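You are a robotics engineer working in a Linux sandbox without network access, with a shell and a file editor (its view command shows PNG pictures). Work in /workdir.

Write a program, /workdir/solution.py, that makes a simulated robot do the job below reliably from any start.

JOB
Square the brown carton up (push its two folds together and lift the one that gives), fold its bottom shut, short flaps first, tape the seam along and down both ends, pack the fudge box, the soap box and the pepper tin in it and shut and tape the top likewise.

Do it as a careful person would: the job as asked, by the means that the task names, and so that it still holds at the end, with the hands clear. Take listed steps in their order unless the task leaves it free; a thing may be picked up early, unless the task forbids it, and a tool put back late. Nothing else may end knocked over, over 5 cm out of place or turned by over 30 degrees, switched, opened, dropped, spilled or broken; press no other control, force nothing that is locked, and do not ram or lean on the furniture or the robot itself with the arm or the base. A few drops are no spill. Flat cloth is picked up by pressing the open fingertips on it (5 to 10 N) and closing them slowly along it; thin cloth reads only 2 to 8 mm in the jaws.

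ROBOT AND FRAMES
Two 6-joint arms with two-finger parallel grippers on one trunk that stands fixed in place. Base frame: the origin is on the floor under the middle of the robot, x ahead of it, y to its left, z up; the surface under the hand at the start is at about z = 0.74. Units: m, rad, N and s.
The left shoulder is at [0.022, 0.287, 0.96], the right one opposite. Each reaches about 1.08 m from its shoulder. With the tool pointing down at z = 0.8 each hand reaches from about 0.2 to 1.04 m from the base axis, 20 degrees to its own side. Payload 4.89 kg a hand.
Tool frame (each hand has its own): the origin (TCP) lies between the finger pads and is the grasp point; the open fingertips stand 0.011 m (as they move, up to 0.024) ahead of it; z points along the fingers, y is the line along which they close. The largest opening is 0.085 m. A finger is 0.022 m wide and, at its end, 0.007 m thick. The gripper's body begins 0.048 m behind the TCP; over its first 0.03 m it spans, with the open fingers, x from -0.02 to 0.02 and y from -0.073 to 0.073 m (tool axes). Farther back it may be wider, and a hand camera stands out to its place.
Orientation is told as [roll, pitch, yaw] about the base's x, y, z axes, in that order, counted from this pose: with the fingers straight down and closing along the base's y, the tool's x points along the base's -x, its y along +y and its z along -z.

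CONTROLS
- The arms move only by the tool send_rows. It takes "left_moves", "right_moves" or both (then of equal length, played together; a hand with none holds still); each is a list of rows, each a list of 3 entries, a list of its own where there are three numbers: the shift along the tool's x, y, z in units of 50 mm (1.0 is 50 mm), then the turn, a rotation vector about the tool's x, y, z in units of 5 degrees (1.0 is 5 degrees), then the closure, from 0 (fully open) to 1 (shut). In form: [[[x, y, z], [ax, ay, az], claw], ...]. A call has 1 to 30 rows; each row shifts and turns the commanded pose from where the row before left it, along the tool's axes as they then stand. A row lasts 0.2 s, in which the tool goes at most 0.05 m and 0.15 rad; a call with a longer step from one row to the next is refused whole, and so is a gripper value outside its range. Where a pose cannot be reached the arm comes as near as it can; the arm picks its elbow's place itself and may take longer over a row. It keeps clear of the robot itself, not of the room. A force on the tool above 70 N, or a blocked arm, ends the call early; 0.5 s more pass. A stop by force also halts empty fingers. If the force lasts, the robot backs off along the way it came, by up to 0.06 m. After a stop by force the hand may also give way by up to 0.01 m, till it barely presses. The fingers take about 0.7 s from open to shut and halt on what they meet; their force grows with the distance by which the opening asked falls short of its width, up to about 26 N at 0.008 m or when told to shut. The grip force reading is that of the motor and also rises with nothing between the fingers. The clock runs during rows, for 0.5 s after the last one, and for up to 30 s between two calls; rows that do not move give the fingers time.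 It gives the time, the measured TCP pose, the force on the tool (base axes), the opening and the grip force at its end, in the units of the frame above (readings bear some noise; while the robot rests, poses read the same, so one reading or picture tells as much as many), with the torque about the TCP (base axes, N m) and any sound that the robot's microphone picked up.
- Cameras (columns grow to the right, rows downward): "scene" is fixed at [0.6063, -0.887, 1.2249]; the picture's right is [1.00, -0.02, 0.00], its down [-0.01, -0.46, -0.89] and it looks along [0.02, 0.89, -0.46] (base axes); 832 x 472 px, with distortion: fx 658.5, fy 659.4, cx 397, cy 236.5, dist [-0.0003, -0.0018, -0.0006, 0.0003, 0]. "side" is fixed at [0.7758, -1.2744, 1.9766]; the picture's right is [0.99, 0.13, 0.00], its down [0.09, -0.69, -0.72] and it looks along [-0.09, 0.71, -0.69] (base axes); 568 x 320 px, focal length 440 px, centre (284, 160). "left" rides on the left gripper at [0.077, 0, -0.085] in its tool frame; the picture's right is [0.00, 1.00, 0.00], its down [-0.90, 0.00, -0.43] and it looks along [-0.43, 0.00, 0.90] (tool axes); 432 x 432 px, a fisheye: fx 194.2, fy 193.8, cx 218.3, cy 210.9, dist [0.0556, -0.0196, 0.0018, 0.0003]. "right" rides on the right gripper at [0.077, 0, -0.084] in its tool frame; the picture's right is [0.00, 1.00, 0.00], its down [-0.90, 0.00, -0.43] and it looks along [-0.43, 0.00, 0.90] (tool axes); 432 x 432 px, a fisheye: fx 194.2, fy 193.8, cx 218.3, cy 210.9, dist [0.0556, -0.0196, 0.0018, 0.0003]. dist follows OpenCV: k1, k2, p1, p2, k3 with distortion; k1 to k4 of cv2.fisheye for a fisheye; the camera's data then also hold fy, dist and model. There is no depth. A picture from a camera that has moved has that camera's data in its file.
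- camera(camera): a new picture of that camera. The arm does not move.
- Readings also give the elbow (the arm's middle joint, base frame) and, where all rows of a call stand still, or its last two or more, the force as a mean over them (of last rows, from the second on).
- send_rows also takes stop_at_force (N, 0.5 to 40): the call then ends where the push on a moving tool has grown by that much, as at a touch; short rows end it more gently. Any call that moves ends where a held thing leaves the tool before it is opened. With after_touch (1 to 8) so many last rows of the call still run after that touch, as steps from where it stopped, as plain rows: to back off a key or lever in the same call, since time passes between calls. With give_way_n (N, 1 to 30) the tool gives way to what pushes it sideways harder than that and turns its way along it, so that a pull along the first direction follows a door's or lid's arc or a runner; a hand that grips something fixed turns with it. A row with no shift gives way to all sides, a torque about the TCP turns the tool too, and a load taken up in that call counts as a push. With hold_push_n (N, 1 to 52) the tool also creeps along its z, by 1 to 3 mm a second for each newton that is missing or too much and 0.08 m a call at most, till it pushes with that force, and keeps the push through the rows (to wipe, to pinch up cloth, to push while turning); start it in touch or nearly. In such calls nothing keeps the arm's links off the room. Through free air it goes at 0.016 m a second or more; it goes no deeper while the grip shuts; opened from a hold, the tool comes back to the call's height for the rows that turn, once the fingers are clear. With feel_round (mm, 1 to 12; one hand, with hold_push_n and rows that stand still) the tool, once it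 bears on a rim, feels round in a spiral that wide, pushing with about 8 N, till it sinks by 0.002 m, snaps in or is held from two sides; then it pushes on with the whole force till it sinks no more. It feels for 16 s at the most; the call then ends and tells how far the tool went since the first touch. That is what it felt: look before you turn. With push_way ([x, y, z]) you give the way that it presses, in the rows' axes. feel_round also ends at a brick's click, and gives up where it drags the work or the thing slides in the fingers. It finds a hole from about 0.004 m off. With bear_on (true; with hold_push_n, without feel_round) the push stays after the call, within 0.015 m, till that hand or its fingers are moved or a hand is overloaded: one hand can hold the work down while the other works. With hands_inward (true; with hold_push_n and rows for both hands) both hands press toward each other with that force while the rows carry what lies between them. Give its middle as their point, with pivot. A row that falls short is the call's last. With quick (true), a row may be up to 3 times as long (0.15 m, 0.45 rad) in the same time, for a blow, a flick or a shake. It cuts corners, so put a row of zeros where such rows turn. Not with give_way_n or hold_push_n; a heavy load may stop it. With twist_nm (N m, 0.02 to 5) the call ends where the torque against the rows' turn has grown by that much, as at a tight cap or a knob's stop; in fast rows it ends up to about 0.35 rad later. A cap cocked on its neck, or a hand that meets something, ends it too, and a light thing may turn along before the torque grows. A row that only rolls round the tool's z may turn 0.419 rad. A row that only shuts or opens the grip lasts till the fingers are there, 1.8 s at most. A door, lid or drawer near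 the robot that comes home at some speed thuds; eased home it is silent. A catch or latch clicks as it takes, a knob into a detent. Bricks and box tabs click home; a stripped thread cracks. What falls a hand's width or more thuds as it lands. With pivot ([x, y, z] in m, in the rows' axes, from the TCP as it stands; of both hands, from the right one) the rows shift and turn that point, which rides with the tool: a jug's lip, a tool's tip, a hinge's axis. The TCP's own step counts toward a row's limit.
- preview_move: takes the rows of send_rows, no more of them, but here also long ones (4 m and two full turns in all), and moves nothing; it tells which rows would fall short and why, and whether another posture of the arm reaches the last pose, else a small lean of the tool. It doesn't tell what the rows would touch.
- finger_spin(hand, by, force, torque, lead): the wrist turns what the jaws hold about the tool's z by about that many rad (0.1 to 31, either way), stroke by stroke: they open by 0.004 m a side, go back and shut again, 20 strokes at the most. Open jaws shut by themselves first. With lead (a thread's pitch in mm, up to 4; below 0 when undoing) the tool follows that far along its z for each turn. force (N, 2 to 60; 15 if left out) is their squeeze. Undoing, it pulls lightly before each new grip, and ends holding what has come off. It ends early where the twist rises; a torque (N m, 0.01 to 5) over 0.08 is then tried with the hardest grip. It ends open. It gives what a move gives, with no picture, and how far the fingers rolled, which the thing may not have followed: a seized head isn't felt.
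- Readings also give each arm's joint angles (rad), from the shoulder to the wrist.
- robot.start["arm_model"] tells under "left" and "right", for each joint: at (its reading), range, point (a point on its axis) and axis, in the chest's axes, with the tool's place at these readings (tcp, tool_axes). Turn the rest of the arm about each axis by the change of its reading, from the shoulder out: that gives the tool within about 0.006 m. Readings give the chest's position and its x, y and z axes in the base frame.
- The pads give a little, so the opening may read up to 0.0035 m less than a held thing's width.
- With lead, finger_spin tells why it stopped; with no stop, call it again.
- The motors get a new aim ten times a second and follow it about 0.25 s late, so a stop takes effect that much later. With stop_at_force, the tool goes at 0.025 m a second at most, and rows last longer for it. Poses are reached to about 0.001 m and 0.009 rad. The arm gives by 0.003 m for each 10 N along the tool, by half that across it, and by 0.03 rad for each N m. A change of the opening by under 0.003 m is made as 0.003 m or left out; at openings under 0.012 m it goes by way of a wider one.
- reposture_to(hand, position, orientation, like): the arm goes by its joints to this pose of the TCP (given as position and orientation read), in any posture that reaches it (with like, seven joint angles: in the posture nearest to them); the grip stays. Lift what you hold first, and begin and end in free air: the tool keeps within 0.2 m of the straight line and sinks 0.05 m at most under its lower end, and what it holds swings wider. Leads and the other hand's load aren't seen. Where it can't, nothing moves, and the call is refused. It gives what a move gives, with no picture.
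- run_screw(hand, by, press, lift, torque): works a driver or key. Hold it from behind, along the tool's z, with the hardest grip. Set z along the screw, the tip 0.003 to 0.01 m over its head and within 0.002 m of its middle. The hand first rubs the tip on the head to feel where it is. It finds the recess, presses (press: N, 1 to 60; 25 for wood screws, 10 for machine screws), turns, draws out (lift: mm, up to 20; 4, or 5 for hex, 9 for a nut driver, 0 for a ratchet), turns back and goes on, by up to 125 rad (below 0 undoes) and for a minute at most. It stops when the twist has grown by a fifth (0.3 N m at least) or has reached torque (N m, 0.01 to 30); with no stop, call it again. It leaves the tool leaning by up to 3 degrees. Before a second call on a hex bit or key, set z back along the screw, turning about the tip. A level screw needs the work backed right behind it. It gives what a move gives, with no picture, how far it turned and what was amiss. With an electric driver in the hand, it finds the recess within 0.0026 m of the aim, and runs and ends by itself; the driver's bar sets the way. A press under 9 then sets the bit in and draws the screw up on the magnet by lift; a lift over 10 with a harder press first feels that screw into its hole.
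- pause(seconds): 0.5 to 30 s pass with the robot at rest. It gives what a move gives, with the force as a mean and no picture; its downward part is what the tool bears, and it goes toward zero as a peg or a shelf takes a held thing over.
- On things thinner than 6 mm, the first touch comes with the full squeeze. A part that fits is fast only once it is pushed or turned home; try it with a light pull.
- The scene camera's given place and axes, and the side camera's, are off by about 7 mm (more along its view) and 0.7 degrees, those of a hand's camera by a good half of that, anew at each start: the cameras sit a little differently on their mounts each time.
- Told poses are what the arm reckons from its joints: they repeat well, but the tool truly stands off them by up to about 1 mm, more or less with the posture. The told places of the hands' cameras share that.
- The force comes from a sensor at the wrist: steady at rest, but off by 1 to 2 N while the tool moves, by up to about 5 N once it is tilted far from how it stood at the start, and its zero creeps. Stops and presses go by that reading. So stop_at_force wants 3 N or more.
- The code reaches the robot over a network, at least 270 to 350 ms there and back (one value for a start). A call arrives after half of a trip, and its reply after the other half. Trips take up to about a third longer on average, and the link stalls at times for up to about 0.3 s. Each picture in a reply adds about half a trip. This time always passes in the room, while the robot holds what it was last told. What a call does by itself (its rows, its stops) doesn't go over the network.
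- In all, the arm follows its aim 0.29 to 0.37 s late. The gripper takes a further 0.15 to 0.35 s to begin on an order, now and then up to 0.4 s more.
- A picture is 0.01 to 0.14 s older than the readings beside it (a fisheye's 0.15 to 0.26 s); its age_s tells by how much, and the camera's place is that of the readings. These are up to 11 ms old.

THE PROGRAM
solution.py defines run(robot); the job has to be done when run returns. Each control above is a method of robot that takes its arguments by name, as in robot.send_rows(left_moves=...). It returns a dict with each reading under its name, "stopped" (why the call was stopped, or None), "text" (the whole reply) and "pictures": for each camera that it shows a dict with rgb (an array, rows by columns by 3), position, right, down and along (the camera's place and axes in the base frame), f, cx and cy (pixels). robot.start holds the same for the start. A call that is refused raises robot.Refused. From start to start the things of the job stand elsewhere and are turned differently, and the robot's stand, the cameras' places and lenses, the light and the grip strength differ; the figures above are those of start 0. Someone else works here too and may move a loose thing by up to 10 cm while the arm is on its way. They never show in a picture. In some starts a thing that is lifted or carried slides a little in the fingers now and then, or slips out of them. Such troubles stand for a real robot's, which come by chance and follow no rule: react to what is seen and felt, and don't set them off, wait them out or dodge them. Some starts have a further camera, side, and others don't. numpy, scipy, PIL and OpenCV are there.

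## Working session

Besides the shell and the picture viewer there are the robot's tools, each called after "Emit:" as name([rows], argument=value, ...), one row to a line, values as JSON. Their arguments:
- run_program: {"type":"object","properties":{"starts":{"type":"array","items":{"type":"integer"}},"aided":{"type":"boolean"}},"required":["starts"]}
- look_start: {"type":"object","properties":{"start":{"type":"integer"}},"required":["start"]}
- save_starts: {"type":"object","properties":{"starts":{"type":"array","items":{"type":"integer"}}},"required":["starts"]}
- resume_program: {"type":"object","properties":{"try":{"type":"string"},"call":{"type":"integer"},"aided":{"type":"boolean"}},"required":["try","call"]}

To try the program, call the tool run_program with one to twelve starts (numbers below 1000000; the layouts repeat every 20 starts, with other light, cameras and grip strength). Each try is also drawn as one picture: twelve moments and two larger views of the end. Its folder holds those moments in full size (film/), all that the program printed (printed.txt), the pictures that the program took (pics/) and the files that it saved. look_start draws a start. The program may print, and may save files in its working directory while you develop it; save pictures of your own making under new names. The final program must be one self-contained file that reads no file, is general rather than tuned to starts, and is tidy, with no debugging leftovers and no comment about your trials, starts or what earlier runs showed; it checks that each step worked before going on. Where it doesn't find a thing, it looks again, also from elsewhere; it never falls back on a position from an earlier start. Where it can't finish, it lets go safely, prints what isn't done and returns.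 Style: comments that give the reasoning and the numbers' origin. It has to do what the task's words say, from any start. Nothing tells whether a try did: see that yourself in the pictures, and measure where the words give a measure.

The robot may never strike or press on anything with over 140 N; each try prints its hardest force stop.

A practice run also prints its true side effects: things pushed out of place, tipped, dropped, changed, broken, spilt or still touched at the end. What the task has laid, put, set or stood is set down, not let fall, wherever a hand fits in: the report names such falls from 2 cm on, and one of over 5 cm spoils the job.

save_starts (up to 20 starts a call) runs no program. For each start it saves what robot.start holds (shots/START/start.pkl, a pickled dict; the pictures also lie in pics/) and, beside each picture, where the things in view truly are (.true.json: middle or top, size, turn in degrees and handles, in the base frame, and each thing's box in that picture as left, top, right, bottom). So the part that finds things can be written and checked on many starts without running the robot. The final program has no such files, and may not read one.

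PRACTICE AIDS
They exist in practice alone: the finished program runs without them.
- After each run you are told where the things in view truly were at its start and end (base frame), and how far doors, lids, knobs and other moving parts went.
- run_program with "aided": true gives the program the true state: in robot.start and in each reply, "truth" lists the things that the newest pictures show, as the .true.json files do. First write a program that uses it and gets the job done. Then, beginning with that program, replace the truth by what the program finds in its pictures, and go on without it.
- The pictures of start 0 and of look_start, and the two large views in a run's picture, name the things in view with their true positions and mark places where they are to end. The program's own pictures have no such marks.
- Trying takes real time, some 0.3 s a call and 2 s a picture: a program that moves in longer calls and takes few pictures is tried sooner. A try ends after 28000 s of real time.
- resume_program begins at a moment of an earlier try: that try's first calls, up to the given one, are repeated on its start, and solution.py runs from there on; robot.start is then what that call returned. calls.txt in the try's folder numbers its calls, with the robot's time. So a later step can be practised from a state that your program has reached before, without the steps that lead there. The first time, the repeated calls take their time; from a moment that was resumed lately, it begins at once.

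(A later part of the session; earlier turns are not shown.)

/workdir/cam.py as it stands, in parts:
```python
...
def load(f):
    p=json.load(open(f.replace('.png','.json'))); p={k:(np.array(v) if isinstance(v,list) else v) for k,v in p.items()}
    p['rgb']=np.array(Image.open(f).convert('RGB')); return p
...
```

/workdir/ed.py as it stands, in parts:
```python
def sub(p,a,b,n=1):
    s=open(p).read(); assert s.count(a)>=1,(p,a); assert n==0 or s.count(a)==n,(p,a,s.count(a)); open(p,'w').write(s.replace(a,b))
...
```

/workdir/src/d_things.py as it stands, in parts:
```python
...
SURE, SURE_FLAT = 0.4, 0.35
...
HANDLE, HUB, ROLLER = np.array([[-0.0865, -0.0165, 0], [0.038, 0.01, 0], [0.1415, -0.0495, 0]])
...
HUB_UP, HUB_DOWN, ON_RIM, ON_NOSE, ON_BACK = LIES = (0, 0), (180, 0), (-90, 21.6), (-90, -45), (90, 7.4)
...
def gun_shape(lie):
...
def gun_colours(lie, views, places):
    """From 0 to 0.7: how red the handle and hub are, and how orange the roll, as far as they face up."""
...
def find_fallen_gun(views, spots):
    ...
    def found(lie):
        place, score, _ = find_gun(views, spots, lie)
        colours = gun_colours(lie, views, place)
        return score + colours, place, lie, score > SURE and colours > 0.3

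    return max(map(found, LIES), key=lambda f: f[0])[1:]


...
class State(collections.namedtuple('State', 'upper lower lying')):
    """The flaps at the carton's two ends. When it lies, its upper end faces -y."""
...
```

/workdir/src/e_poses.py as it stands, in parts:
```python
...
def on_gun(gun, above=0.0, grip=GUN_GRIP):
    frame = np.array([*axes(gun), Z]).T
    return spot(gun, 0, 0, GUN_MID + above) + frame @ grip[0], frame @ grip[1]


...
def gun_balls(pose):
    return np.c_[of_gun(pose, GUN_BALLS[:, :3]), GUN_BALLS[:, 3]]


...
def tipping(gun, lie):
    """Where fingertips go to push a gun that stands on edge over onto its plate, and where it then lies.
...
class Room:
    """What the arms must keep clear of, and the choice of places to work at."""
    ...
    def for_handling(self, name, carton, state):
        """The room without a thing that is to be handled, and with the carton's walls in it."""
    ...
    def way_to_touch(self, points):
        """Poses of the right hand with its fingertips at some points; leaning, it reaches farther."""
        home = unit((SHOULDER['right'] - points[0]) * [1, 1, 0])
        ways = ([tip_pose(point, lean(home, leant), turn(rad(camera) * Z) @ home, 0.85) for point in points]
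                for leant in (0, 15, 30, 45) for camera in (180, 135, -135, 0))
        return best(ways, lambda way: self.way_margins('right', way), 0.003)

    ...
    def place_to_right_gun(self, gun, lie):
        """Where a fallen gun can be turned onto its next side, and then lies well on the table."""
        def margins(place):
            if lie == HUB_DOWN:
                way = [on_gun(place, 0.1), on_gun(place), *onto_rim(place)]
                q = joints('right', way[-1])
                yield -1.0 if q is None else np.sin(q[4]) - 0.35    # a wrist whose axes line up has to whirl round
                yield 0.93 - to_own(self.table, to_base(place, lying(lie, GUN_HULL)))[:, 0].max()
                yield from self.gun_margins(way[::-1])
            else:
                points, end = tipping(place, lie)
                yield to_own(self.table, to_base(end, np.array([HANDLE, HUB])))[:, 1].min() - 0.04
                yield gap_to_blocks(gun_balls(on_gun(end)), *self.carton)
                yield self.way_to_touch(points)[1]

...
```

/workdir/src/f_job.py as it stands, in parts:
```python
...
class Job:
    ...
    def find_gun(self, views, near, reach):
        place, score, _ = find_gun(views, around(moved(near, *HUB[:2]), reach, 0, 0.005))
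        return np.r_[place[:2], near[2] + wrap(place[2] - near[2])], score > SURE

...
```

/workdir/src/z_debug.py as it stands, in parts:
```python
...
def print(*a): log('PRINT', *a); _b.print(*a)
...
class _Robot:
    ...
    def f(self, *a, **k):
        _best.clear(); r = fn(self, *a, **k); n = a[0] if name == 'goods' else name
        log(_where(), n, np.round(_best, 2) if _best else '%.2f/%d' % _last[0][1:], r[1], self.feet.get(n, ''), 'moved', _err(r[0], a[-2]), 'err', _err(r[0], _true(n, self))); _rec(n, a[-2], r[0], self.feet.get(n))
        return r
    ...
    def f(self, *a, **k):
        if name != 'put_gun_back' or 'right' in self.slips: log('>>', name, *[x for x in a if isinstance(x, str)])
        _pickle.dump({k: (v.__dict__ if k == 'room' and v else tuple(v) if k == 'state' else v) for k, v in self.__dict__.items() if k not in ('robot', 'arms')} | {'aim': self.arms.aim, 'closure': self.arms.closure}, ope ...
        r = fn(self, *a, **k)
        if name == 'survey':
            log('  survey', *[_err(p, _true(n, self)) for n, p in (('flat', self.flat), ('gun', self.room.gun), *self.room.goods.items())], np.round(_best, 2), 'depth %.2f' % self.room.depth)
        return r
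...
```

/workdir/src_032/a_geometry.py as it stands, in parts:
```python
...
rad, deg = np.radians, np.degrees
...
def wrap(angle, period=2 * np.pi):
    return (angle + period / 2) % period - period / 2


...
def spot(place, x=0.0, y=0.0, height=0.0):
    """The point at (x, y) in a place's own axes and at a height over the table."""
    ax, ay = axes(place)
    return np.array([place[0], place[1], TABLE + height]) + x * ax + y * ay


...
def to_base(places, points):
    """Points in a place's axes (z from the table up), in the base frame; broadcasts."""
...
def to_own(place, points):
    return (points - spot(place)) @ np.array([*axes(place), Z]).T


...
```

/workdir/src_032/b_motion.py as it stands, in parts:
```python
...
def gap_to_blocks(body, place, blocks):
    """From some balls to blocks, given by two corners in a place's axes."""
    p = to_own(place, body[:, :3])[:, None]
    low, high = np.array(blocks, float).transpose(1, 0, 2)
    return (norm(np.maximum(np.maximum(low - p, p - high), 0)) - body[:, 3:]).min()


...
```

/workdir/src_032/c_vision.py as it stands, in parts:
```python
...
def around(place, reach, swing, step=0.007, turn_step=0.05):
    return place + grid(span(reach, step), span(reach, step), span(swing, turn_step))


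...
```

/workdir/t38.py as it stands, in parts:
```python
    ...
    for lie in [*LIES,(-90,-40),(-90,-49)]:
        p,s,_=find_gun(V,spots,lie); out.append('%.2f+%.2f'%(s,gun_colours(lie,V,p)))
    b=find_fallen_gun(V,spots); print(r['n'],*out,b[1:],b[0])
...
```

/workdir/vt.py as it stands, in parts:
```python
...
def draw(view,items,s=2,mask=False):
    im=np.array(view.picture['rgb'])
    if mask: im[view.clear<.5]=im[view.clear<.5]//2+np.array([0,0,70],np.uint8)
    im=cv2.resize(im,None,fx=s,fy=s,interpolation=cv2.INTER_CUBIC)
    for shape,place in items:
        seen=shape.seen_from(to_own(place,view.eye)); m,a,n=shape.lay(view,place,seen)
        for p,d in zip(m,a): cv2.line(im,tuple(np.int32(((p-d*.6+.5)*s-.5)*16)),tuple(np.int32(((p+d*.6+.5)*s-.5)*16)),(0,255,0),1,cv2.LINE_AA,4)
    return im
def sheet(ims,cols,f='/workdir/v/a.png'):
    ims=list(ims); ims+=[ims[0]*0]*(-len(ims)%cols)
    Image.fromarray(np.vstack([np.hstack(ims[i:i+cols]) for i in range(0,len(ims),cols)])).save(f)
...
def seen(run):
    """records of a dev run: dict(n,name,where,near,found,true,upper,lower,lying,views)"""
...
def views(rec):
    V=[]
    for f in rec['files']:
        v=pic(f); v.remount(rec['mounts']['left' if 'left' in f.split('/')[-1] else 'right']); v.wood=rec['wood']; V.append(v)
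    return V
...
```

```bash
cd /workdir && cat src/z_debug.py && cat vt.py && cat ed.py
```

```text
# ---- development only
import time as _time, traceback as _tb, inspect as _inspect, pickle as _pickle, builtins as _b
np.set_printoptions(precision=3, suppress=True, linewidth=250)
_log = open('log.txt', 'w', buffering=1); _T = {}; _J = [None]; _seen = []
def _where():
    return '<'.join(f.function for f in _inspect.stack(0)[2:] if 'self' in f.frame.f_locals and isinstance(f.frame.f_locals['self'], Job) and f.function[0] not in '_<' and f.function not in ('f', 'attempt', 'shut_and_tape', 'home_in', 'approach_carton', 'close_bottom', 'stand_upright', 'stand_on', 'find'))[:40]
def log(*a): _b.print('%4.0f' % _J[0].arms.reply['clock'], _J[0].robot.n, *a, file=_log)
def print(*a): log('PRINT', *a); _b.print(*a)
def _angles():
    return ' '.join(sorted(''.join(w[0] for w in k.split()[2:]).replace('b', 'B', k.split()[2] == 'back') + '%.0f' % v['now'] for k, v in _T.items() if 'now' in v and abs(v['now']) > 1.9 and abs(v['now'] - 90) > 1.9))
def _true(name, job):
    try:
        if name == 'carton':
            a, b = (np.array(_T['brown carton %s wall' % s]['centre']) for s in ('left', 'right'))
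            return np.r_[(a + b)[:2] / 2, np.arctan2(*(b - a)[1::-1])]
        t = _T[{'flat': 'brown carton', 'gun': 'red tape gun'}.get(name, name)]
        p = np.r_[t['centre'][:2], rad(t['yaw'])]
        return moved(p, 0.085) if name == 'flat' else p
    except KeyError: return np.full(3, np.nan)
def _err(p, t, period=np.pi):
    e = np.r_[to_own(t, spot(p))[:2] * 1e3, deg(wrap(p[2] - t[2], period))]
    return '-' if np.isnan(e[0]) else '[%.0f %.0f %.1f]' % tuple(e)
class _Robot:
    def __init__(s, r): s.r = r; s.start = r.start; s.Refused = r.Refused; s.n = 0; s.note(r.start)
    def note(s, reply):
        for t in reply.get('truth', []): _T[t['name']] = t
    def __getattr__(s, name):
        def call(**k):
            s.n += 1; reply = getattr(s.r, name)(**k); s.note(reply)
            odd = [l[:130] for l in reply['text'].split('\n') if name != 'camera' and l and not l.startswith(('clock', 'left_', 'right_', 'stops so far', 'hardest press', 'chest', 'left joints', 'right joints')) and l.replace('heard:', '').replace('rip', '').strip(' ,;')]
            odd = [o if 'as much as was asked' not in o and 'push on' not in o else 'touch' for o in odd]
            if odd: log('  !', _where(), odd)
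            return reply
        return call
_search, _calibrate, _fit, _skew, _taped, _fc, _slip = search, calibrate, fit, find_skew, taped_shares, find_carton, Job.check_slip
_last = [None]
def _rec(name, near, found, extra=None):
    j = _J[0]; _seen.append((j.robot.n, name, _where(), near, found, _true(name, j), *j.state, j.mounts, j.wood, extra)); _pickle.dump(_seen, open('seen.pkl', 'wb'))
def search(*a, **k):
    _last[0] = r = _search(*a, **k); return r
def fit(*a, **k):
    _last[0] = r = _fit(*a, **k); return r
def calibrate(v):
    r = _calibrate(v); log('mount', (r[0] * 1e3).round(1), r[1:]); return r
def find_skew(v, near, reach):
    r = _skew(v, near, reach); log('skew', r[1], '%.2f' % r[2], 'moved', _err(r[0], near), 'err', _err(r[0], _true('carton', 0)), _angles()); _rec('carton', near, r[0]); return r
def taped_shares(v, place, level):
    r = list(_taped(v, place, level)); log('taped', np.round(r, 2)); _rec('taped', place, place); return r
def find_carton(state, v, near, reach):
    r = _fc(state, v, near, reach); log(_where(), 'carton %.2f/%d' % r[1:], *(['moved', _err(r[0], near), 'err', _err(r[0], _true('carton', 0)), _angles()] if state == _J[0].state else ['(old)']))
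    if state == _J[0].state: _rec('carton', near, r[0])
    return r
def _check_slip(self, hand, shape, grip, view, least):
    try: _slip(self, hand, shape, grip, view, least)
    finally:
        n = self.load if hand == 'left' else 'red tape gun'; t = ''
        if n in _T:
            p, r = self.arms.pose(hand); c = np.array([0, 0, GOODS[n][1][2] / 2 if hand == 'left' else GUN_MID])
            t = 'true dz dx', ((r.T @ (_T[n]['centre'] - p) - grip[1].T @ (c - grip[0])) * 1e3)[[2, 0, 1]].round(0)
        log(_where(), 'slip %.2f/%d' % _last[0][1:], (_last[0][0] * [1e3, 1e3, 57.3]).round(1), *t); _rec('slip ' + n, _last[0][0], _last[0][0], self.arms.pose(hand))
Job.check_slip = _check_slip
_ffg = find_fallen_gun
def find_fallen_gun(v, spots):
    r = _ffg(v, spots); t = _T.get('red tape gun', {}); log('fallen gun', r[1:], to_own(_J[0].room.table, spot(r[0]))[:2], '%.0f' % deg(wrap(r[0][2] - _J[0].room.table[2])), 'err', _err(r[0], _true('gun', 0), 2 * np.pi), 'z', t.get('centre', [0, 0, 0])[2]); _rec('fallen', r[0], r[0], r[1]); return r
_fg = find_goods; _best = []
def find_goods(*a, **k):
    r = _fg(*a, **k); _best.append(r[1]); return r
def _wrap_find(fn, name):
    def f(self, *a, **k):
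        _best.clear(); r = fn(self, *a, **k); n = a[0] if name == 'goods' else name
        log(_where(), n, np.round(_best, 2) if _best else '%.2f/%d' % _last[0][1:], r[1], self.feet.get(n, ''), 'moved', _err(r[0], a[-2]), 'err', _err(r[0], _true(n, self))); _rec(n, a[-2], r[0], self.feet.get(n))
        return r
    return f
for _n in ('flat', 'gun', 'goods'): setattr(Job, 'find_' + _n, _wrap_find(getattr(Job, 'find_' + _n), _n))
_mr = Job.move_roller
def _logged_roller(self, *way, **k):
    _mr(self, *way, **k); F = np.array([*axes(self.carton), Z])
    p, r = self.arms.pose('right'); s = self.slips['right']; p, r = p + r @ [s[1], 0, s[0]], r @ turn(s[2] * EY)
    roller = to_own(self.carton, p + r @ GUN_GRIP[1].T @ (ROLLER - GUN_GRIP[0])) - self.state.level * Z
    log('   roll', '%.0f %.0f n%d' % (way[-1][0] * 1e3, way[-1][1] * 1e3, way[-1][2]), 'at', (roller * 1e3).round(0), 'F', (F @ self.arms.force('right') + 5.7 * Z).round(1), 'FL', (F @ self.arms.force('left')).round(0), self.arms.reply['text'].count('rip'))
Job.move_roller = _logged_roller
def _step(name):
    fn = getattr(Job, name)
    def f(self, *a, **k):
        if name != 'put_gun_back' or 'right' in self.slips: log('>>', name, *[x for x in a if isinstance(x, str)])
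        _pickle.dump({k: (v.__dict__ if k == 'room' and v else tuple(v) if k == 'state' else v) for k, v in self.__dict__.items() if k not in ('robot', 'arms')} | {'aim': self.arms.aim, 'closure': self.arms.closure}, open('state_%d.pkl' % self.robot.n, 'wb'))
        r = fn(self, *a, **k)
        if name == 'survey':
            log('  survey', *[_err(p, _true(n, self)) for n, p in (('flat', self.flat), ('gun', self.room.gun), *self.room.goods.items())], np.round(_best, 2), 'depth %.2f' % self.room.depth)
        return r
    f.__name__ = name; setattr(Job, name, f)
for _n in ('survey', 'square_up', 'turn_over', 'move_carton', 'fold_short_flaps', 'fold_long_flaps', 'tape', 'take_gun', 'move_gun', 'right_gun', 'drag_gun', 'recover_gun', 'bend_again', 'put_gun_back', 'pack'): _step(_n)
def run(robot):
    job = _J[0] = Job(_Robot(robot))
    try:
        if RESUME:
            st = _pickle.load(open(RESUME[0], 'rb')); job.arms.aim, job.arms.closure = st.pop('aim'), st.pop('closure')
            room = Room(None); room.__dict__.update(st.pop('room')); job.__dict__.update(st, room=room); job.state = State(*job.state); job.robot.n = int(RESUME[0].split('_')[-1][:-4])
            exec(RESUME[1], globals(), {'self': job, 'S': [s for _, s in job.stages()]})
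        else:
            for _, stage in job.stages(): stage()
        log('DONE'); _b.print('DONE')
    except Exception as e:
        log('FAILED', repr(e), '' if isinstance(e, Trouble) else _tb.format_exc()[-900:]); _b.print('FAILED', repr(e))
# offline helpers for vision tests
import pickle,json,glob,time,sys,numpy as np,cv2
from PIL import Image
G={}
for f in sorted(glob.glob('/workdir/src/[a-e]_*.py')): exec(compile(open(f).read(),f,'exec'),globals())
np.set_printoptions(precision=3,suppress=True,linewidth=200)
def start(k):
    S=pickle.load(open(f'/workdir/shots/{k}/start.pkl','rb')); T={}
    for f in glob.glob(f'/workdir/shots/{k}/pics/*.true.json'):
        for t in json.load(open(f))['things']: T[t['name']]=t
    return S,T,[View(S['pictures'][h]) for h in HANDS]
def pic(f):
    p=json.load(open(f.replace('.png','.json'))); p['rgb']=np.array(Image.open(f).convert('RGB')); return View(p)
def tp(t): return np.r_[t['centre'][:2],rad(t['yaw'])]
def err(p,t,period=2*np.pi): return np.r_[(p-t)[:2]*1e3,deg(wrap(p[2]-t[2],period))].round(1)
def draw(view,items,s=2,mask=False):
    im=np.array(view.picture['rgb'])
    if mask: im[view.clear<.5]=im[view.clear<.5]//2+np.array([0,0,70],np.uint8)
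    im=cv2.resize(im,None,fx=s,fy=s,interpolation=cv2.INTER_CUBIC)
    for shape,place in items:
        seen=shape.seen_from(to_own(place,view.eye)); m,a,n=shape.lay(view,place,seen)
        for p,d in zip(m,a): cv2.line(im,tuple(np.int32(((p-d*.6+.5)*s-.5)*16)),tuple(np.int32(((p+d*.6+.5)*s-.5)*16)),(0,255,0),1,cv2.LINE_AA,4)
    return im
def sheet(ims,cols,f='/workdir/v/a.png'):
    ims=list(ims); ims+=[ims[0]*0]*(-len(ims)%cols)
    Image.fromarray(np.vstack([np.hstack(ims[i:i+cols]) for i in range(0,len(ims),cols)])).save(f)
def flatview(v,p,z,xr,yr,res,xs=(),ys=()):
    X,Y=np.meshgrid(np.arange(xr[0],xr[1],res),np.arange(yr[1],yr[0],-res))
    P=to_base(p,np.stack([X,Y,X*0+z],-1)); im=sample(np.array(v.picture['rgb']),v.pixels(P)).copy()
    for x in xs: im[::5,int((x-xr[0])/res)]=(0,255,255)
    for y in ys: im[int((yr[1]-y)/res),::5]=(0,255,255)
    return im
def layout(k):
    l=pickle.load(open('/workdir/v/layouts.pkl','rb'))[k]; r=Room(l['table'],l['free']); r.gun=l['gun']; r.goods={n:l[n] for n in GOODS}
    r.board=np.r_[l['soap box'][:2],l['fudge box'][2]]; return r,l
def seen(run):
    """records of a dev run: dict(n,name,where,near,found,true,upper,lower,lying,views)"""
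    run=glob.glob('/workdir/runs/'+run+'*')[0]; R=pickle.load(open(run+'/seen.pkl','rb'))
    calls=[l.split() for l in open(run+'/calls.txt')]; cams=[int(c[0]) for c in calls if c[3]=='camera']
    pics=[f for f in sorted(glob.glob(run+'/pics/*.png'),key=lambda f:int(f.split('/')[-1].split('_')[0])) if not f.split('/')[-1].startswith('000_')]
    cams=cams[len(cams)-len(pics):]; out=[]
    for n,name,where,near,found,true,upper,lower,lying,mounts,wood,*extra in R:
        fs=[]; k=n
        while k in cams: fs.insert(0,pics[cams.index(k)]); k-=1
        out.append(dict(n=n,name=name,where=where,near=near,found=found,true=true,upper=upper,lower=lower,lying=lying,files=fs,extra=extra and extra[0],state=State(upper,lower,lying),mounts=mounts,wood=wood))
    return out
def views(rec):
    V=[]
    for f in rec['files']:
        v=pic(f); v.remount(rec['mounts']['left' if 'left' in f.split('/')[-1] else 'right']); v.wood=rec['wood']; V.append(v)
    return V
_S=pickle.load(open('/workdir/shots/13/start.pkl','rb'))
def pose_of(v):
    """tool pose from a hand picture's told camera"""
    h='left'; a=_S['pictures'][h]; R0=np.diag([-1.,1,-1]); M=np.array([a[k] for k in('right','down','along')])@R0; off=R0.T@(np.array(a['position'])-_S[h+'_position'])
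    Rr=np.array([v.picture[k] for k in ('right','down','along')]).T@M
    return np.array(v.picture['position'])-Rr@off,Rr
def sub(p,a,b,n=1):
    s=open(p).read(); assert s.count(a)>=1,(p,a); assert n==0 or s.count(a)==n,(p,a,s.count(a)); open(p,'w').write(s.replace(a,b))
def cut(p,a,b,new):
    "replace from the start of a up to the start of b (None: the end)"
    s=open(p).read(); i=s.index(a); j=s.index(b,i+1) if b else len(s); open(p,'w').write(s[:i]+new+s[j:])
A,B,C,D,E,F,ZD=['/workdir/src/'+f for f in('a_geometry.py','b_motion.py','c_vision.py','d_things.py','e_poses.py','f_job.py','z_debug.py')]
```

```bash
cd /workdir && cat > t39.py <<'E'
from vt import *
for run in ('043_start17','042_start17','038_start7','037_start7','036_start112'):
    R=[r for r in seen(run) if r['name']=='fallen']
    print(run,len(R))
    for r in R[:8]:
        V=views(r)
        print({k:v for k,v in r.items() if k in('n','out','res','result')} , list(r.keys()) if r is R[0] else '')
E
python3 t39.py; grep -n -i "fallen\|try" runs/043_start17/log.txt | head -40
```

```text
043_start17 13
{'n': 420} ['n', 'name', 'where', 'near', 'found', 'true', 'upper', 'lower', 'lying', 'files', 'extra', 'state', 'mounts', 'wood']
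{'n': 434} 
{'n': 449} 
{'n': 463} 
{'n': 477} 
{'n': 492} 
{'n': 498} 
{'n': 504} 
042_start17 4
{'n': 420} ['n', 'name', 'where', 'near', 'found', 'true', 'upper', 'lower', 'lying', 'files', 'extra', 'state', 'mounts', 'wood']
{'n': 436} 
{'n': 442} 
{'n': 457} 
038_start7 4
{'n': 473} ['n', 'name', 'where', 'near', 'found', 'true', 'upper', 'lower', 'lying', 'files', 'extra', 'state', 'mounts', 'wood']
{'n': 480} 
{'n': 487} 
{'n': 501} 
037_start7 3
{'n': 473} ['n', 'name', 'where', 'near', 'found', 'true', 'upper', 'lower', 'lying', 'files', 'extra', 'state', 'mounts', 'wood']
{'n': 480} 
{'n': 494} 
036_start112 3
{'n': 199} ['n', 'name', 'where', 'near', 'found', 'true', 'upper', 'lower', 'lying', 'files', 'extra', 'state', 'mounts', 'wood']
{'n': 210} 
{'n': 225} 
2: 842 420 fallen gun ((180, 0), np.True_) [0.892 0.105] -144 err [-1 31 2.7] z 0.767
5: 877 434 fallen gun ((180, 0), np.True_) [0.797 0.117] -150 err [5 37 -1.7] z 0.767
7: 920 449 fallen gun ((180, 0), np.True_) [0.773 0.134] 33 err [-5 31 2.6] z 0.767
9: 950 463 fallen gun ((180, 0), np.True_) [0.778 0.142] 28 err [-4 36 -2.3] z 0.767
11: 987 477 fallen gun ((-90, -45), np.True_) [0.809 0.162] 54 err [36 18 0.9] z 0.827
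14:1022 492 fallen gun ((-90, -45), np.False_) [0.736 0.149] 54 err [35 18 0.1] z 0.827
15:1036 498 fallen gun ((-90, -45), np.False_) [0.736 0.149] 53 err [34 18 -0.8] z 0.827
16:1050 504 fallen gun ((-90, -45), np.False_) [0.74  0.155] 53 err [42 18 -0.5] z 0.827
17:1065 510 fallen gun ((-90, -45), np.False_) [0.129 0.274] 67 err [-221 583 12.9] z 0.827
18:1065 510 PRINT return gun, try 1: the tape gun is not found
20:1083 518 fallen gun ((-90, -45), np.False_) [0.726 0.155] 67 err [33 30 12.7] z 0.827
21:1096 524 fallen gun ((-90, -45), np.False_) [0.736 0.149] 54 err [34 18 0.3] z 0.827
22:1110 530 fallen gun ((-90, -45), np.False_) [0.745 0.152] 46 err [42 12 -7.9] z 0.827
23:1125 536 fallen gun ((-90, -45), np.False_) [0.126 0.275] 70 err [-223 586 15.8] z 0.827
24:1125 536 PRINT return gun, try 2: the tape gun is not found
```

```bash
cd /workdir && cat > t39.py <<'E'
from vt import *
S=[]
for run,idx in (('043_start17',[0,3,4,5,7,8,9,11]),('038_start7',[0,1,2]),('036_start112',[0,1])):
    R=[r for r in seen(run) if r['name']=='fallen']
    for i in idx:
        r=R[i]
        # both views: the last two pictures up to call n
        run_=glob.glob('/workdir/runs/'+run+'*')[0]
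        calls=[l.split() for l in open(run_+'/calls.txt')]; cams=[int(c[0]) for c in calls if c[3]=='camera']
        pics=[f for f in sorted(glob.glob(run_+'/pics/*.png'),key=lambda f:int(f.split('/')[-1].split('_')[0])) if not f.split('/')[-1].startswith('000_')]
        cams=cams[len(cams)-len(pics):]; k=cams.index(r['n'])
        r['files']=pics[k-1:k+1] if run[:3]=='043' else pics[k:k+1]
        V=views(r); spots=around(r['found'],0.2,0,0.006); out=[]
        for lie in LIES:
            p,s,_=find_gun(V,spots,lie); out.append('%.2f+%.2f'%(s,gun_colours(lie,V,p)))
        print(run,r['n'],r['extra'],*out)
        if run[:3]=='043' and i in (4,5,9): S+=[draw(v,[(gun_shape(r['extra']),r['found'])],1) for v in V]
sheet(S,4)
E
time python3 t39.py
```

```text
043_start17 420 (180, 0) 0.32+0.29 0.46+0.56 0.29+0.44 0.21+0.24 0.29+0.39
043_start17 463 (180, 0) 0.25+0.30 0.47+0.68 0.31+0.39 0.21+0.14 0.30+0.50
043_start17 477 (-90, -45) 0.27+0.26 0.21+0.41 0.28+0.14 0.42+0.62 0.30+0.22
043_start17 492 (-90, -45) 0.21+0.34 0.22+0.39 0.22+0.44 0.39+0.64 0.21+0.45
043_start17 504 (-90, -45) 0.29+0.30 0.29+0.33 0.28+0.28 0.38+0.64 0.27+0.33
043_start17 510 (-90, -45) 0.28+0.17 0.21+0.18 0.24+0.17 0.18+0.51 0.23+0.14
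043_start17 518 (-90, -45) 0.18+0.37 0.24+0.39 0.22+0.46 0.38+0.66 0.22+0.44
043_start17 530 (-90, -45) 0.26+0.06 0.24+0.36 0.30+0.41 0.37+0.66 0.27+0.33
038_start7 473 (-90, 21.6) 0.30+0.51 0.37+0.59 0.61+0.70 0.38+0.16 0.46+0.51
038_start7 480 (-90, 21.6) 0.32+0.31 0.34+0.59 0.50+0.60 0.29+0.40 0.34+0.56
038_start7 487 (0, 0) 0.75+0.67 0.51+0.64 0.38+0.60 0.27+0.54 0.41+0.52
036_start112 199 (0, 0) 0.68+0.64 0.46+0.59 0.36+0.18 0.27+0.60 0.36+0.48
036_start112 210 (0, 0) 0.63+0.70 0.39+0.48 0.31+0.54 0.31+0.54 0.34+0.50
real	0m21.933s
user	0m21.322s
sys	0m0.756s
```

```bash
cd /workdir && python3 - <<'E'
from ed import *
sub(D,'''        colours = gun_colours(lie, views, place)
        return score + colours, place, lie, score > SURE and colours > 0.3

    return max(map(found, LIES), key=lambda f: f[0])[1:]
''','''        return score + gun_colours(lie, views, place), place, lie

    score, place, lie = max(map(found, LIES), key=lambda f: f[0])
    return place, lie, score > 0.88     # a gun scores over 1, and other red things under 0.7
''')
E
ls runs/043_start17/*.pkl | head -20; cat > t40.py <<'E'
from vt import *
st=pickle.load(open(sorted(glob.glob('runs/043_start17/state_*.pkl'))[-1],'rb'))
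room=Room(None); room.__dict__.update(st['room']); state=State(*st['state'])
r=room.for_handling('tape gun',st['carton'],state)
print('carton',to_own(room.table,spot(st['carton']))[:2],deg(wrap(st['carton'][2]-room.table[2])), 'table',room.table)
for x,y,yaw in ((0.809,0.162,54),(0.736,0.149,54),(0.77,0.15,54),(0.77,0.18,54),(0.75,0.2,54)):
    g=np.r_[spot(room.table,x,y)[:2],room.table[2]+rad(yaw)]
    pts,end=tipping(g,ON_NOSE)
    print(x,y,'edge',to_own(room.table,to_base(end,np.array([HANDLE,HUB])))[:,:2].round(3).tolist(),'carton',gap_to_blocks(gun_balls(on_gun(end)),*r.carton),'touch',r.way_to_touch(pts)[1], to_own(room.table,np.array(pts)).round(3).tolist())
    p=r.place_to_right_gun(g,ON_NOSE); print('  ->',to_own(room.table,spot(p))[:2],deg(wrap(p[2]-room.table[2])))
E
python3 t40.py
```

```text
runs/043_start17/seen.pkl
runs/043_start17/state_414.pkl
runs/043_start17/state_420.pkl
runs/043_start17/state_434.pkl
runs/043_start17/state_449.pkl
runs/043_start17/state_463.pkl
runs/043_start17/state_477.pkl
runs/043_start17/state_510.pkl
runs/043_start17/state_512.pkl
runs/043_start17/state_536.pkl
carton [0.418 0.136] 15.794430717135969 table [ 0.234  0.065 -0.785]
0.809 0.162 edge [[0.886, 0.015], [0.889, 0.143]] carton 0.275394238278395 touch 0.007273378233885053 [[0.756, 0.18, 0.173], [0.756, 0.18, 0.093], [0.845, 0.115, 0.093]]
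  -> [0.8  0.18] 59.999999999999986
0.736 0.149 edge [[0.813, 0.002], [0.816, 0.13]] carton 0.2012460773269763 touch 0.008412516042727969 [[0.683, 0.167, 0.173], [0.683, 0.167, 0.093], [0.772, 0.102, 0.093]]
  -> [0.74 0.18] 59.999999999999986
0.77 0.15 edge [[0.847, 0.003], [0.85, 0.131]] carton 0.23495196352391312 touch 0.007953159092151685 [[0.717, 0.168, 0.173], [0.717, 0.168, 0.093], [0.806, 0.103, 0.093]]
  -> [0.78 0.18] 59.999999999999986
0.77 0.18 edge [[0.847, 0.033], [0.85, 0.161]] carton 0.24109107006233366 touch 0.0074691399754232 [[0.717, 0.198, 0.173], [0.717, 0.198, 0.093], [0.806, 0.133, 0.093]]
  -> [0.78 0.18] 59.999999999999986
0.75 0.2 edge [[0.827, 0.053], [0.83, 0.181]] carton 0.22722885612006788 touch 0.007381195004804964 [[0.697, 0.218, 0.173], [0.697, 0.218, 0.093], [0.786, 0.153, 0.093]]
  -> [0.75 0.2 ] 54.0
```

```bash
cd /workdir && python3 - <<'E'
from ed import *
sub(E,'''                yield to_own(self.table, to_base(end, np.array([HANDLE, HUB])))[:, 1].min() - 0.04
''','''                x, y, _ = to_own(self.table, to_base(end, HUB))        # its weight is about there
                yield min(0.88 - x, y - 0.08)
''')
E
python3 t40.py; grep -n -i "roll\|snap\|PRINT\|!" runs/032_start119/log.txt | sed -n '/^[0-9]*:10[0-9][0-9]\|^[0-9]*: 9[0-9][0-9]/p' | tail -75 | cut -c1-150
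```

```text
carton [0.418 0.136] 15.794430717135969 table [ 0.234  0.065 -0.785]
0.809 0.162 edge [[0.886, 0.015], [0.889, 0.143]] carton 0.275394238278395 touch 0.007273378233885053 [[0.756, 0.18, 0.173], [0.756, 0.18, 0.093], [0.845, 0.115, 0.093]]
  -> [0.8  0.18] 45.0
0.736 0.149 edge [[0.813, 0.002], [0.816, 0.13]] carton 0.2012460773269763 touch 0.008412516042727969 [[0.683, 0.167, 0.173], [0.683, 0.167, 0.093], [0.772, 0.102, 0.093]]
  -> [0.736 0.149] 54.0
0.77 0.15 edge [[0.847, 0.003], [0.85, 0.131]] carton 0.23495196352391312 touch 0.007953159092151685 [[0.717, 0.168, 0.173], [0.717, 0.168, 0.093], [0.806, 0.103, 0.093]]
  -> [0.77 0.15] 54.0
0.77 0.18 edge [[0.847, 0.033], [0.85, 0.161]] carton 0.24109107006233366 touch 0.0074691399754232 [[0.717, 0.198, 0.173], [0.717, 0.198, 0.093], [0.806, 0.133, 0.093]]
  -> [0.77 0.18] 54.0
0.75 0.2 edge [[0.827, 0.053], [0.83, 0.181]] carton 0.22722885612006788 touch 0.007381195004804964 [[0.697, 0.218, 0.173], [0.697, 0.218, 0.093], [0.786, 0.153, 0.093]]
  -> [0.75 0.2 ] 54.0
147: 928 427    roll 190 4 n-10 at [190.  -0.   4.] F [-1.1  0.8  3. ] FL [ 1. -0. 17.] 0
149: 933 430    roll 143 -12 n-10 at [143.  -0. -11.] F [-0.9  1.3  2.4] FL [ 1. -0. 17.] 0
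151: 937 433    roll 134 -10 n-10 at [136.  -0.  -9.] F [0.7 0.8 2. ] FL [ 0. -0. 17.] 0
152: 938 434    roll 131 -10 n-10 at [135.  -0.  -9.] F [3.7 0.8 2.5] FL [ 0.  0. 17.] 0
153: 939 435    roll 128 -10 n-10 at [135.  -0. -10.] F [4.3 0.8 3.2] FL [ 0. -0. 17.] 1
154: 939 436   ! move_roller<roll<lay_tape<tape ['heard: snap, rip']
155: 941 436    roll 127 8 n-10 at [134.  -1.   6.] F [4.  0.5 0.9] FL [ 0. -0. 17.] 1
156: 943 437    roll 125 28 n-10 at [133.  -1.  26.] F [5.2 0.6 0.6] FL [ 0. -0. 17.] 1
157: 945 438    roll 124 45 n-10 at [133.  -1.  43.] F [5.1 0.6 1.5] FL [ 0. -0. 17.] 1
158: 952 442    roll 116 72 n-10 at [116.   1.  72.] F [-0.8  0.7  2.9] FL [ 1.  0. 17.] 0
159: 953 443    roll 116 72 n-10 at [116.   1.  73.] F [-1.   0.9  2.4] FL [ 0. -0. 17.] 0
161: 957 446    roll 119 69 n-10 at [119.   0.  69.] F [-1.5 -0.   3.2] FL [ 0. -0. 17.] 0
162: 958 447    roll 119 67 n-10 at [120.  -0.  68.] F [-0.9  0.   3.1] FL [ 0.  0. 17.] 0
163: 960 448    roll 119 65 n-10 at [119.  -0.  66.] F [-1.   0.7  2.8] FL [ 0. -0. 17.] 0
164: 961 449    roll 119 63 n-10 at [120.  -0.  65.] F [-0.6  0.6  5.7] FL [ 1. -0. 17.] 0
165: 962 450    roll 119 62 n-10 at [120.  -1.  65.] F [1.1 0.1 9.5] FL [ 1. -0. 17.] 1
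166: 964 451    roll 103 61 n-10 at [102.  -1.  65.] F [0.7 0.7 9.2] FL [ 1. -0. 17.] 0
167: 966 452    roll 83 61 n-10 at [82. -1. 64.] F [ 0.1  0.7 10.9] FL [ 1. -0. 17.] 1
168: 968 453    roll 63 61 n-10 at [62. -1. 64.] F [ 0.1  0.4 10.5] FL [ 1.  0. 17.] 1
169: 974 456    roll 63 61 n-10 at [62. -1. 64.] F [-0.3  0.4 11. ] FL [-1.  0. -1.] 0
170: 976 457    roll 43 61 n-10 at [43. -1. 64.] F [ 1.1  0.2 10.9] FL [-0.  0. -1.] 1
171: 978 458    roll 18 61 n-10 at [17. -0. 64.] F [ 1.   0.2 10.9] FL [-0. -0. -1.] 1
172: 981 459    roll -8 62 n-3 at [-9. -0. 64.] F [ 0.6  0.8 10.8] FL [-0.  0. -1.] 1
173: 985 460    roll -35 62 n8 at [-32.  -1.  64.] F [1.1 0.7 9.7] FL [-0. -0. -1.] 1
174: 989 461    roll -62 61 n21 at [-58.  -1.  65.] F [ 1.   0.6 10.7] FL [-0. -0. -1.] 1
175: 993 462    roll -89 60 n35 at [-85.  -1.  64.] F [0.4 1.5 7.4] FL [-1. -0. -1.] 2
176: 996 463    roll -108 57 n47 at [-103.   -1.   63.] F [ 0.3  1.7 10.3] FL [-0. -0. -1.] 0
177: 999 464    roll -121 55 n54 at [-116.   -1.   63.] F [0.5 1.1 9.1] FL [-0. -0. -1.] 1
178:1015 474    roll -143 44 n58 at [-142.   -0.   44.] F [0.1 2.5 1.8] FL [-2.  0. 16.] 0
179:1017 475    roll -143 42 n58 at [-142.   -0.   42.] F [-0.7  1.9  2.6] FL [-2.  0. 16.] 0
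181:1020 478    roll -137 46 n58 at [-137.   -1.   46.] F [-0.3  2.5  1.3] FL [-2.  0. 16.] 0
182:1022 479    roll -134 46 n58 at [-136.   -1.   45.] F [-2.9  2.3  1.7] FL [-1.  0. 16.] 0
183:1023 480    roll -132 46 n58 at [-135.   -0.   43.] F [-4.6  1.9  1.9] FL [-1.  0. 16.] 1
184:1024 481    roll -131 46 n58 at [-135.   -1.   43.] F [-5.6  2.6  2. ] FL [-1.  0. 16.] 0
185:1026 482    roll -130 29 n58 at [-135.   -0.   25.] F [-6.7  2.   3.1] FL [-1.  0. 16.] 1
186:1028 483    roll -130 9 n58 at [-135.   -1.    6.] F [-5.3  1.8  1.9] FL [-1.  1. 16.] 1
187:1028 484   ! move_roller<roll<lay_tape<tape ['heard: snap, rip']
188:1030 484    roll -129 -8 n58 at [-134.   -1.  -13.] F [-6.1  2.4  2.2] FL [-1.  0. 16.] 1
189:1032 485    roll -128 -8 n50 at [-132.   -0.  -12.] F [-5.   2.9  0.7] FL [-1. -0. 16.] 0
190:1034 486    roll -126 -8 n47 at [-132.   -0.  -12.] F [-5.9  1.9  0.7] FL [-1.  1. 16.] 0
191:1035 487    roll -125 -9 n44 at [-131.   -1.  -11.] F [-9.2  0.9  3. ] FL [ 0.  0. 16.] 0
192:1036 488    roll -126 -9 n41 at [-132.   -1.  -10.] F [-10.7   2.2   4.7] FL [ 1. -0. 16.] 0
193:1038 489    roll -129 -9 n38 at [-135.   -1.  -10.] F [-10.5   1.6   5.2] FL [ 0. -0. 16.] 0
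194:1039 490    roll -132 -9 n35 at [-138.   -0.   -9.] F [-10.8   1.4   7.7] FL [ 1. -0. 16.] 0
195:1041 491    roll -134 -9 n32 at [-140.   -0.   -8.] F [-12.2   1.3   9.2] FL [ 1.  0. 15.] 0
196:1041 491 PRINT tape, try 1: the roller is caught
198:1043 492    roll -160 -9 n32 at [-159.   -1.  -10.] F [-0.9  2.8  2. ] FL [ 0. -0. 16.] 0
199:1047 495   ! move_roller<leave_seam<put_gun_back<free ['heard: snap']
200:1056 497    roll 190 110 n-10 at [193.   2. 109.] F [-0.8  1.4  2.5] FL [ 0. -0. -1.] 0
202:1071 504   ! put_gun_back<free_hands ['touch']
```

```bash
cd /workdir && for r in runs/032_start*; do echo $r; grep -A7 "roll -1[23][0-9] -*[0-9]* n58" $r/log.txt | grep -B1 -A0 "n5[0-4] at\|n4[0-9] at\|n3[0-9] at\|snap" | grep -v "^--" | cut -c1-110 | tail -12 | grep "n5[0]\|n4\|n3\|snap" ; done 2>&1 | head -90
```

```text
runs/032_start100
 412 192    roll -122 -9 n44 at [-129.   -0.  -11.] F [-5.9 -1.2  2.2] FL [-1. -1. 15.] 0
 414 193    roll -153 -9 n44 at [-154.    0.   -9.] F [-0.2 -1.8  1.7] FL [-0. -1. 15.] 0
1034 483   ! move_roller<roll<lay_tape<tape ['heard: snap, rip']
1038 484    roll -122 -8 n50 at [-130.   -1.  -13.] F [-5.2 -0.9  2.8] FL [-1. -1. 18.] 1
1039 485    roll -120 -8 n47 at [-129.   -1.  -12.] F [-6.3 -1.7  2.2] FL [-2. -1. 18.] 0
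1039 486   ! move_roller<roll<lay_tape<tape ['heard: snap']
1041 486    roll -118 -9 n44 at [-128.   -1.  -12.] F [-8.8 -1.3  3.2] FL [-1. -1. 18.] 0
1043 487    roll -148 -9 n44 at [-150.   -1.   -8.] F [-0.2 -1.5  2.7] FL [-1. -1. 18.] 0
runs/032_start109
 396 192    roll -125 -9 n44 at [-134.   -2.  -12.] F [-9.3 -2.2  2.2] FL [-1. -0. 17.] 0
 398 193    roll -157 -9 n44 at [-160.   -1.  -10.] F [-1.5 -1.2  1.8] FL [-1. -1. 17.] 0
 958 467   ! move_roller<roll<lay_tape<tape ['heard: snap, rip']
 962 468    roll -129 -8 n50 at [-135.    1.  -12.] F [-8.6 -1.1  1.2] FL [-3. -1. 18.] 0
 964 469    roll -127 -8 n47 at [-135.    1.  -12.] F [-8.5 -0.7  1.4] FL [-3. -1. 18.] 0
 964 470   ! move_roller<roll<lay_tape<tape ['heard: snap']
 965 470    roll -126 -9 n44 at [-134.    1.  -12.] F [-11.1  -2.2   2.5] FL [-3. -0. 18.] 0
 967 471    roll -157 -9 n44 at [-158.    0.   -9.] F [-2.7 -1.1  2. ] FL [-2. -0. 18.] 0
runs/032_start110
runs/032_start112
runs/032_start114
 414 194    roll -124 -8 n47 at [-129.   -0.  -12.] F [-5.1  0.2  2.5] FL [-2. -0. 17.] 0
 414 195   ! move_roller<roll<lay_tape<tape ['heard: snap']
 416 195    roll -122 -9 n44 at [-129.   -1.  -12.] F [-5.6 -0.   1.9] FL [-1. -1. 17.] 0
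 418 196    roll -152 -9 n44 at [-152.   -1.   -9.] F [-0.6 -0.5  3. ] FL [-1. -0. 17.] 0
1044 492   ! move_roller<roll<lay_tape<tape ['heard: snap, rip']
1048 493    roll -117 -8 n50 at [-123.   -0.  -11.] F [-6.1  0.5  2.8] FL [-1. -1. 16.] 0
1050 494    roll -116 -8 n47 at [-122.    0.  -11.] F [-6.   0.3  3.4] FL [-1. -1. 16.] 0
1050 495   ! move_roller<roll<lay_tape<tape ['heard: snap']
1051 495    roll -114 -9 n44 at [-122.    1.  -12.] F [-8.4  0.   3.1] FL [-2. -2. 16.] 0
runs/032_start115
 448 214    roll -122 -9 n44 at [-130.    0.  -12.] F [-5.4 -0.3  1.9] FL [ 0. -1. 17.] 0
 450 215    roll -153 -9 n44 at [-154.    0.   -8.] F [1.7 0.1 2.7] FL [ 1. -1. 17.] 0
1091 515   ! move_roller<roll<lay_tape<tape ['heard: snap, rip']
1095 516    roll -127 -8 n50 at [-133.    1.  -12.] F [-3.   0.3  2.8] FL [-2. -1. 18.] 1
1097 517    roll -126 -8 n47 at [-133.    0.  -12.] F [-3.7  0.4  3.2] FL [-2. -1. 18.] 0
1097 518   ! move_roller<roll<lay_tape<tape ['heard: snap']
1098 518    roll -125 -9 n44 at [-132.    0.  -12.] F [-5.7  0.1  3.6] FL [-2. -1. 18.] 0
1101 519    roll -156 -9 n44 at [-156.    1.   -8.] F [2.2 0.4 3.6] FL [-2. -1. 18.] 0
runs/032_start116
 380 183    roll -123 -9 n44 at [-128.   -3.  -10.] F [-7.1  0.5  1.1] FL [ 0. -1. 17.] 0
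 382 184    roll -153 -9 n44 at [-153.   -3.   -7.] F [-0.8  1.1  1.8] FL [ 0. -1. 17.] 0
1038 501   ! move_roller<roll<lay_tape<tape ['heard: snap, rip']
1042 502    roll -124 -8 n50 at [-130.   -1.  -12.] F [-6.7  0.8  1. ] FL [-1.  0. 17.] 1
1043 503    roll -123 -8 n47 at [-131.   -0.  -12.] F [-7.4  1.1  1.6] FL [-2. -0. 17.] 1
1043 504   ! move_roller<roll<lay_tape<tape ['heard: rip, snap']
1045 504    roll -123 -9 n44 at [-130.   -0.  -12.] F [-6.6  1.6  0.7] FL [-2. -1. 17.] 1
1047 505    roll -153 -9 n44 at [-154.    0.   -8.] F [-0.7  0.8  2.3] FL [-1. -1. 17.] 0
runs/032_start118
 385 177    roll -127 -9 n44 at [-133.   -2.  -10.] F [-4.7  0.7  3.2] FL [-1. -1. 17.] 0
 387 178    roll -159 -9 n44 at [-160.   -2.   -7.] F [0.7 1.2 3.9] FL [-1. -1. 17.] 0
1156 542   ! move_roller<roll<lay_tape<tape ['heard: snap, rip']
1160 543    roll -125 -8 n50 at [-132.   -0.  -10.] F [-3.4  0.4  3.7] FL [-2. -1. 18.] 0
1161 544    roll -124 -8 n47 at [-131.    1.  -10.] F [-5.   0.8  4.3] FL [-2. -2. 18.] 0
1161 545   ! move_roller<roll<lay_tape<tape ['heard: snap']
1163 545    roll -123 -9 n44 at [-131.    1.  -10.] F [-5.7 -0.5  4.7] FL [-1. -2. 18.] 0
1165 546    roll -154 -9 n44 at [-155.   -0.   -6.] F [1.2 0.3 4.3] FL [-2. -2. 19.] 0
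runs/032_start119
1253 601    roll -129 -9 n38 at [-136.    1.  -13.] F [-11.5   0.8   7.2] FL [-0.  0. 15.] 0
1255 602    roll -132 -9 n35 at [-139.    2.  -13.] F [-11.1   1.1   8.1] FL [ 0.  0. 15.] 0
1256 603    roll -134 -9 n32 at [-142.    2.  -12.] F [-13.5   0.5  10.6] FL [ 1.  0. 15.] 0
1456 707   ! move_roller<roll<lay_tape<tape ['heard: snap, rip']
1460 708    roll -129 -8 n50 at [-133.   -0.  -17.] F [-4.7  2.6  2.2] FL [-2.  2. 17.] 0
1462 709    roll -128 -8 n47 at [-133.    0.  -17.] F [-5.9  2.6  0.8] FL [-1.  2. 16.] 0
1464 710    roll -127 -9 n44 at [-132.   -0.  -16.] F [-7.8  2.5  2.4] FL [-1.  2. 16.] 0
1465 711    roll -127 -9 n41 at [-133.   -1.  -15.] F [-10.9   3.1   5.6] FL [ 1.  1. 16.] 0
1467 712    roll -130 -9 n38 at [-136.   -0.  -14.] F [-10.9   2.1   7.2] FL [ 1.  1. 15.] 0
1468 713    roll -132 -9 n35 at [-139.   -0.  -14.] F [-11.6   1.7   7.6] FL [ 1.  1. 15.] 0
runs/032_start5
 414 196    roll -121 -9 n44 at [-126.   -1.  -11.] F [-9.4  0.1  0.4] FL [ 0. -0. 17.] 0
 417 197    roll -151 -9 n44 at [-151.   -1.   -9.] F [-1.9  0.1  0.2] FL [ 0. -0. 18.] 0
 986 468   ! move_roller<roll<lay_tape<tape ['heard: snap, rip']
 990 469    roll -121 -8 n50 at [-128.    0.  -12.] F [-7.6  1.7 -0.4] FL [-1.  1. 16.] 0
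 992 470    roll -119 -8 n47 at [-127.    0.  -12.] F [-8.9  1.4  0. ] FL [-1.  0. 16.] 0
 992 471   ! move_roller<roll<lay_tape<tape ['heard: snap']
 993 471    roll -118 -9 n44 at [-126.   -0.  -12.] F [-10.9   1.    0.4] FL [-0.  1. 16.] 0
 995 472    roll -148 -9 n44 at [-149.   -1.   -9.] F [-2.3  0.5  0. ] FL [-1.  0. 15.] 0
runs/032_start6
 454 209    roll -123 -9 n44 at [-134.    1.  -11.] F [-7.9 -1.4 -0.5] FL [-0.  1. 18.] 0
 456 210    roll -153 -9 n44 at [-157.    1.   -7.] F [-0.4 -1.3 -0.1] FL [-1.  0. 18.] 0
1051 495   ! move_roller<roll<lay_tape<tape ['heard: snap, rip']
1055 496    roll -124 -8 n50 at [-130.    1.  -11.] F [-6.3 -2.1 -0.8] FL [-2. -1. 16.] 0
1057 497    roll -123 -8 n47 at [-130.    1.  -11.] F [-6.1 -1.1 -0.4] FL [-2. -1. 16.] 0
1057 498   ! move_roller<roll<lay_tape<tape ['heard: snap']
1058 498    roll -121 -9 n44 at [-129.    0.  -11.] F [-8.1 -1.5  1.1] FL [-1. -1. 16.] 0
1060 499    roll -151 -9 n44 at [-151.    1.   -7.] F [-0.6 -2.   0.2] FL [-1. -1. 16.] 0
runs/032_start7
 383 180    roll -118 -9 n44 at [-125.   -1.  -10.] F [-5.5  1.  -1.2] FL [ 0. -1. 17.] 0
 385 181    roll -148 -9 n44 at [-149.   -2.   -7.] F [ 1.6  0.3 -1.9] FL [ 0. -1. 17.] 0
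 950 450   ! move_roller<roll<lay_tape<tape ['heard: snap, rip']
```

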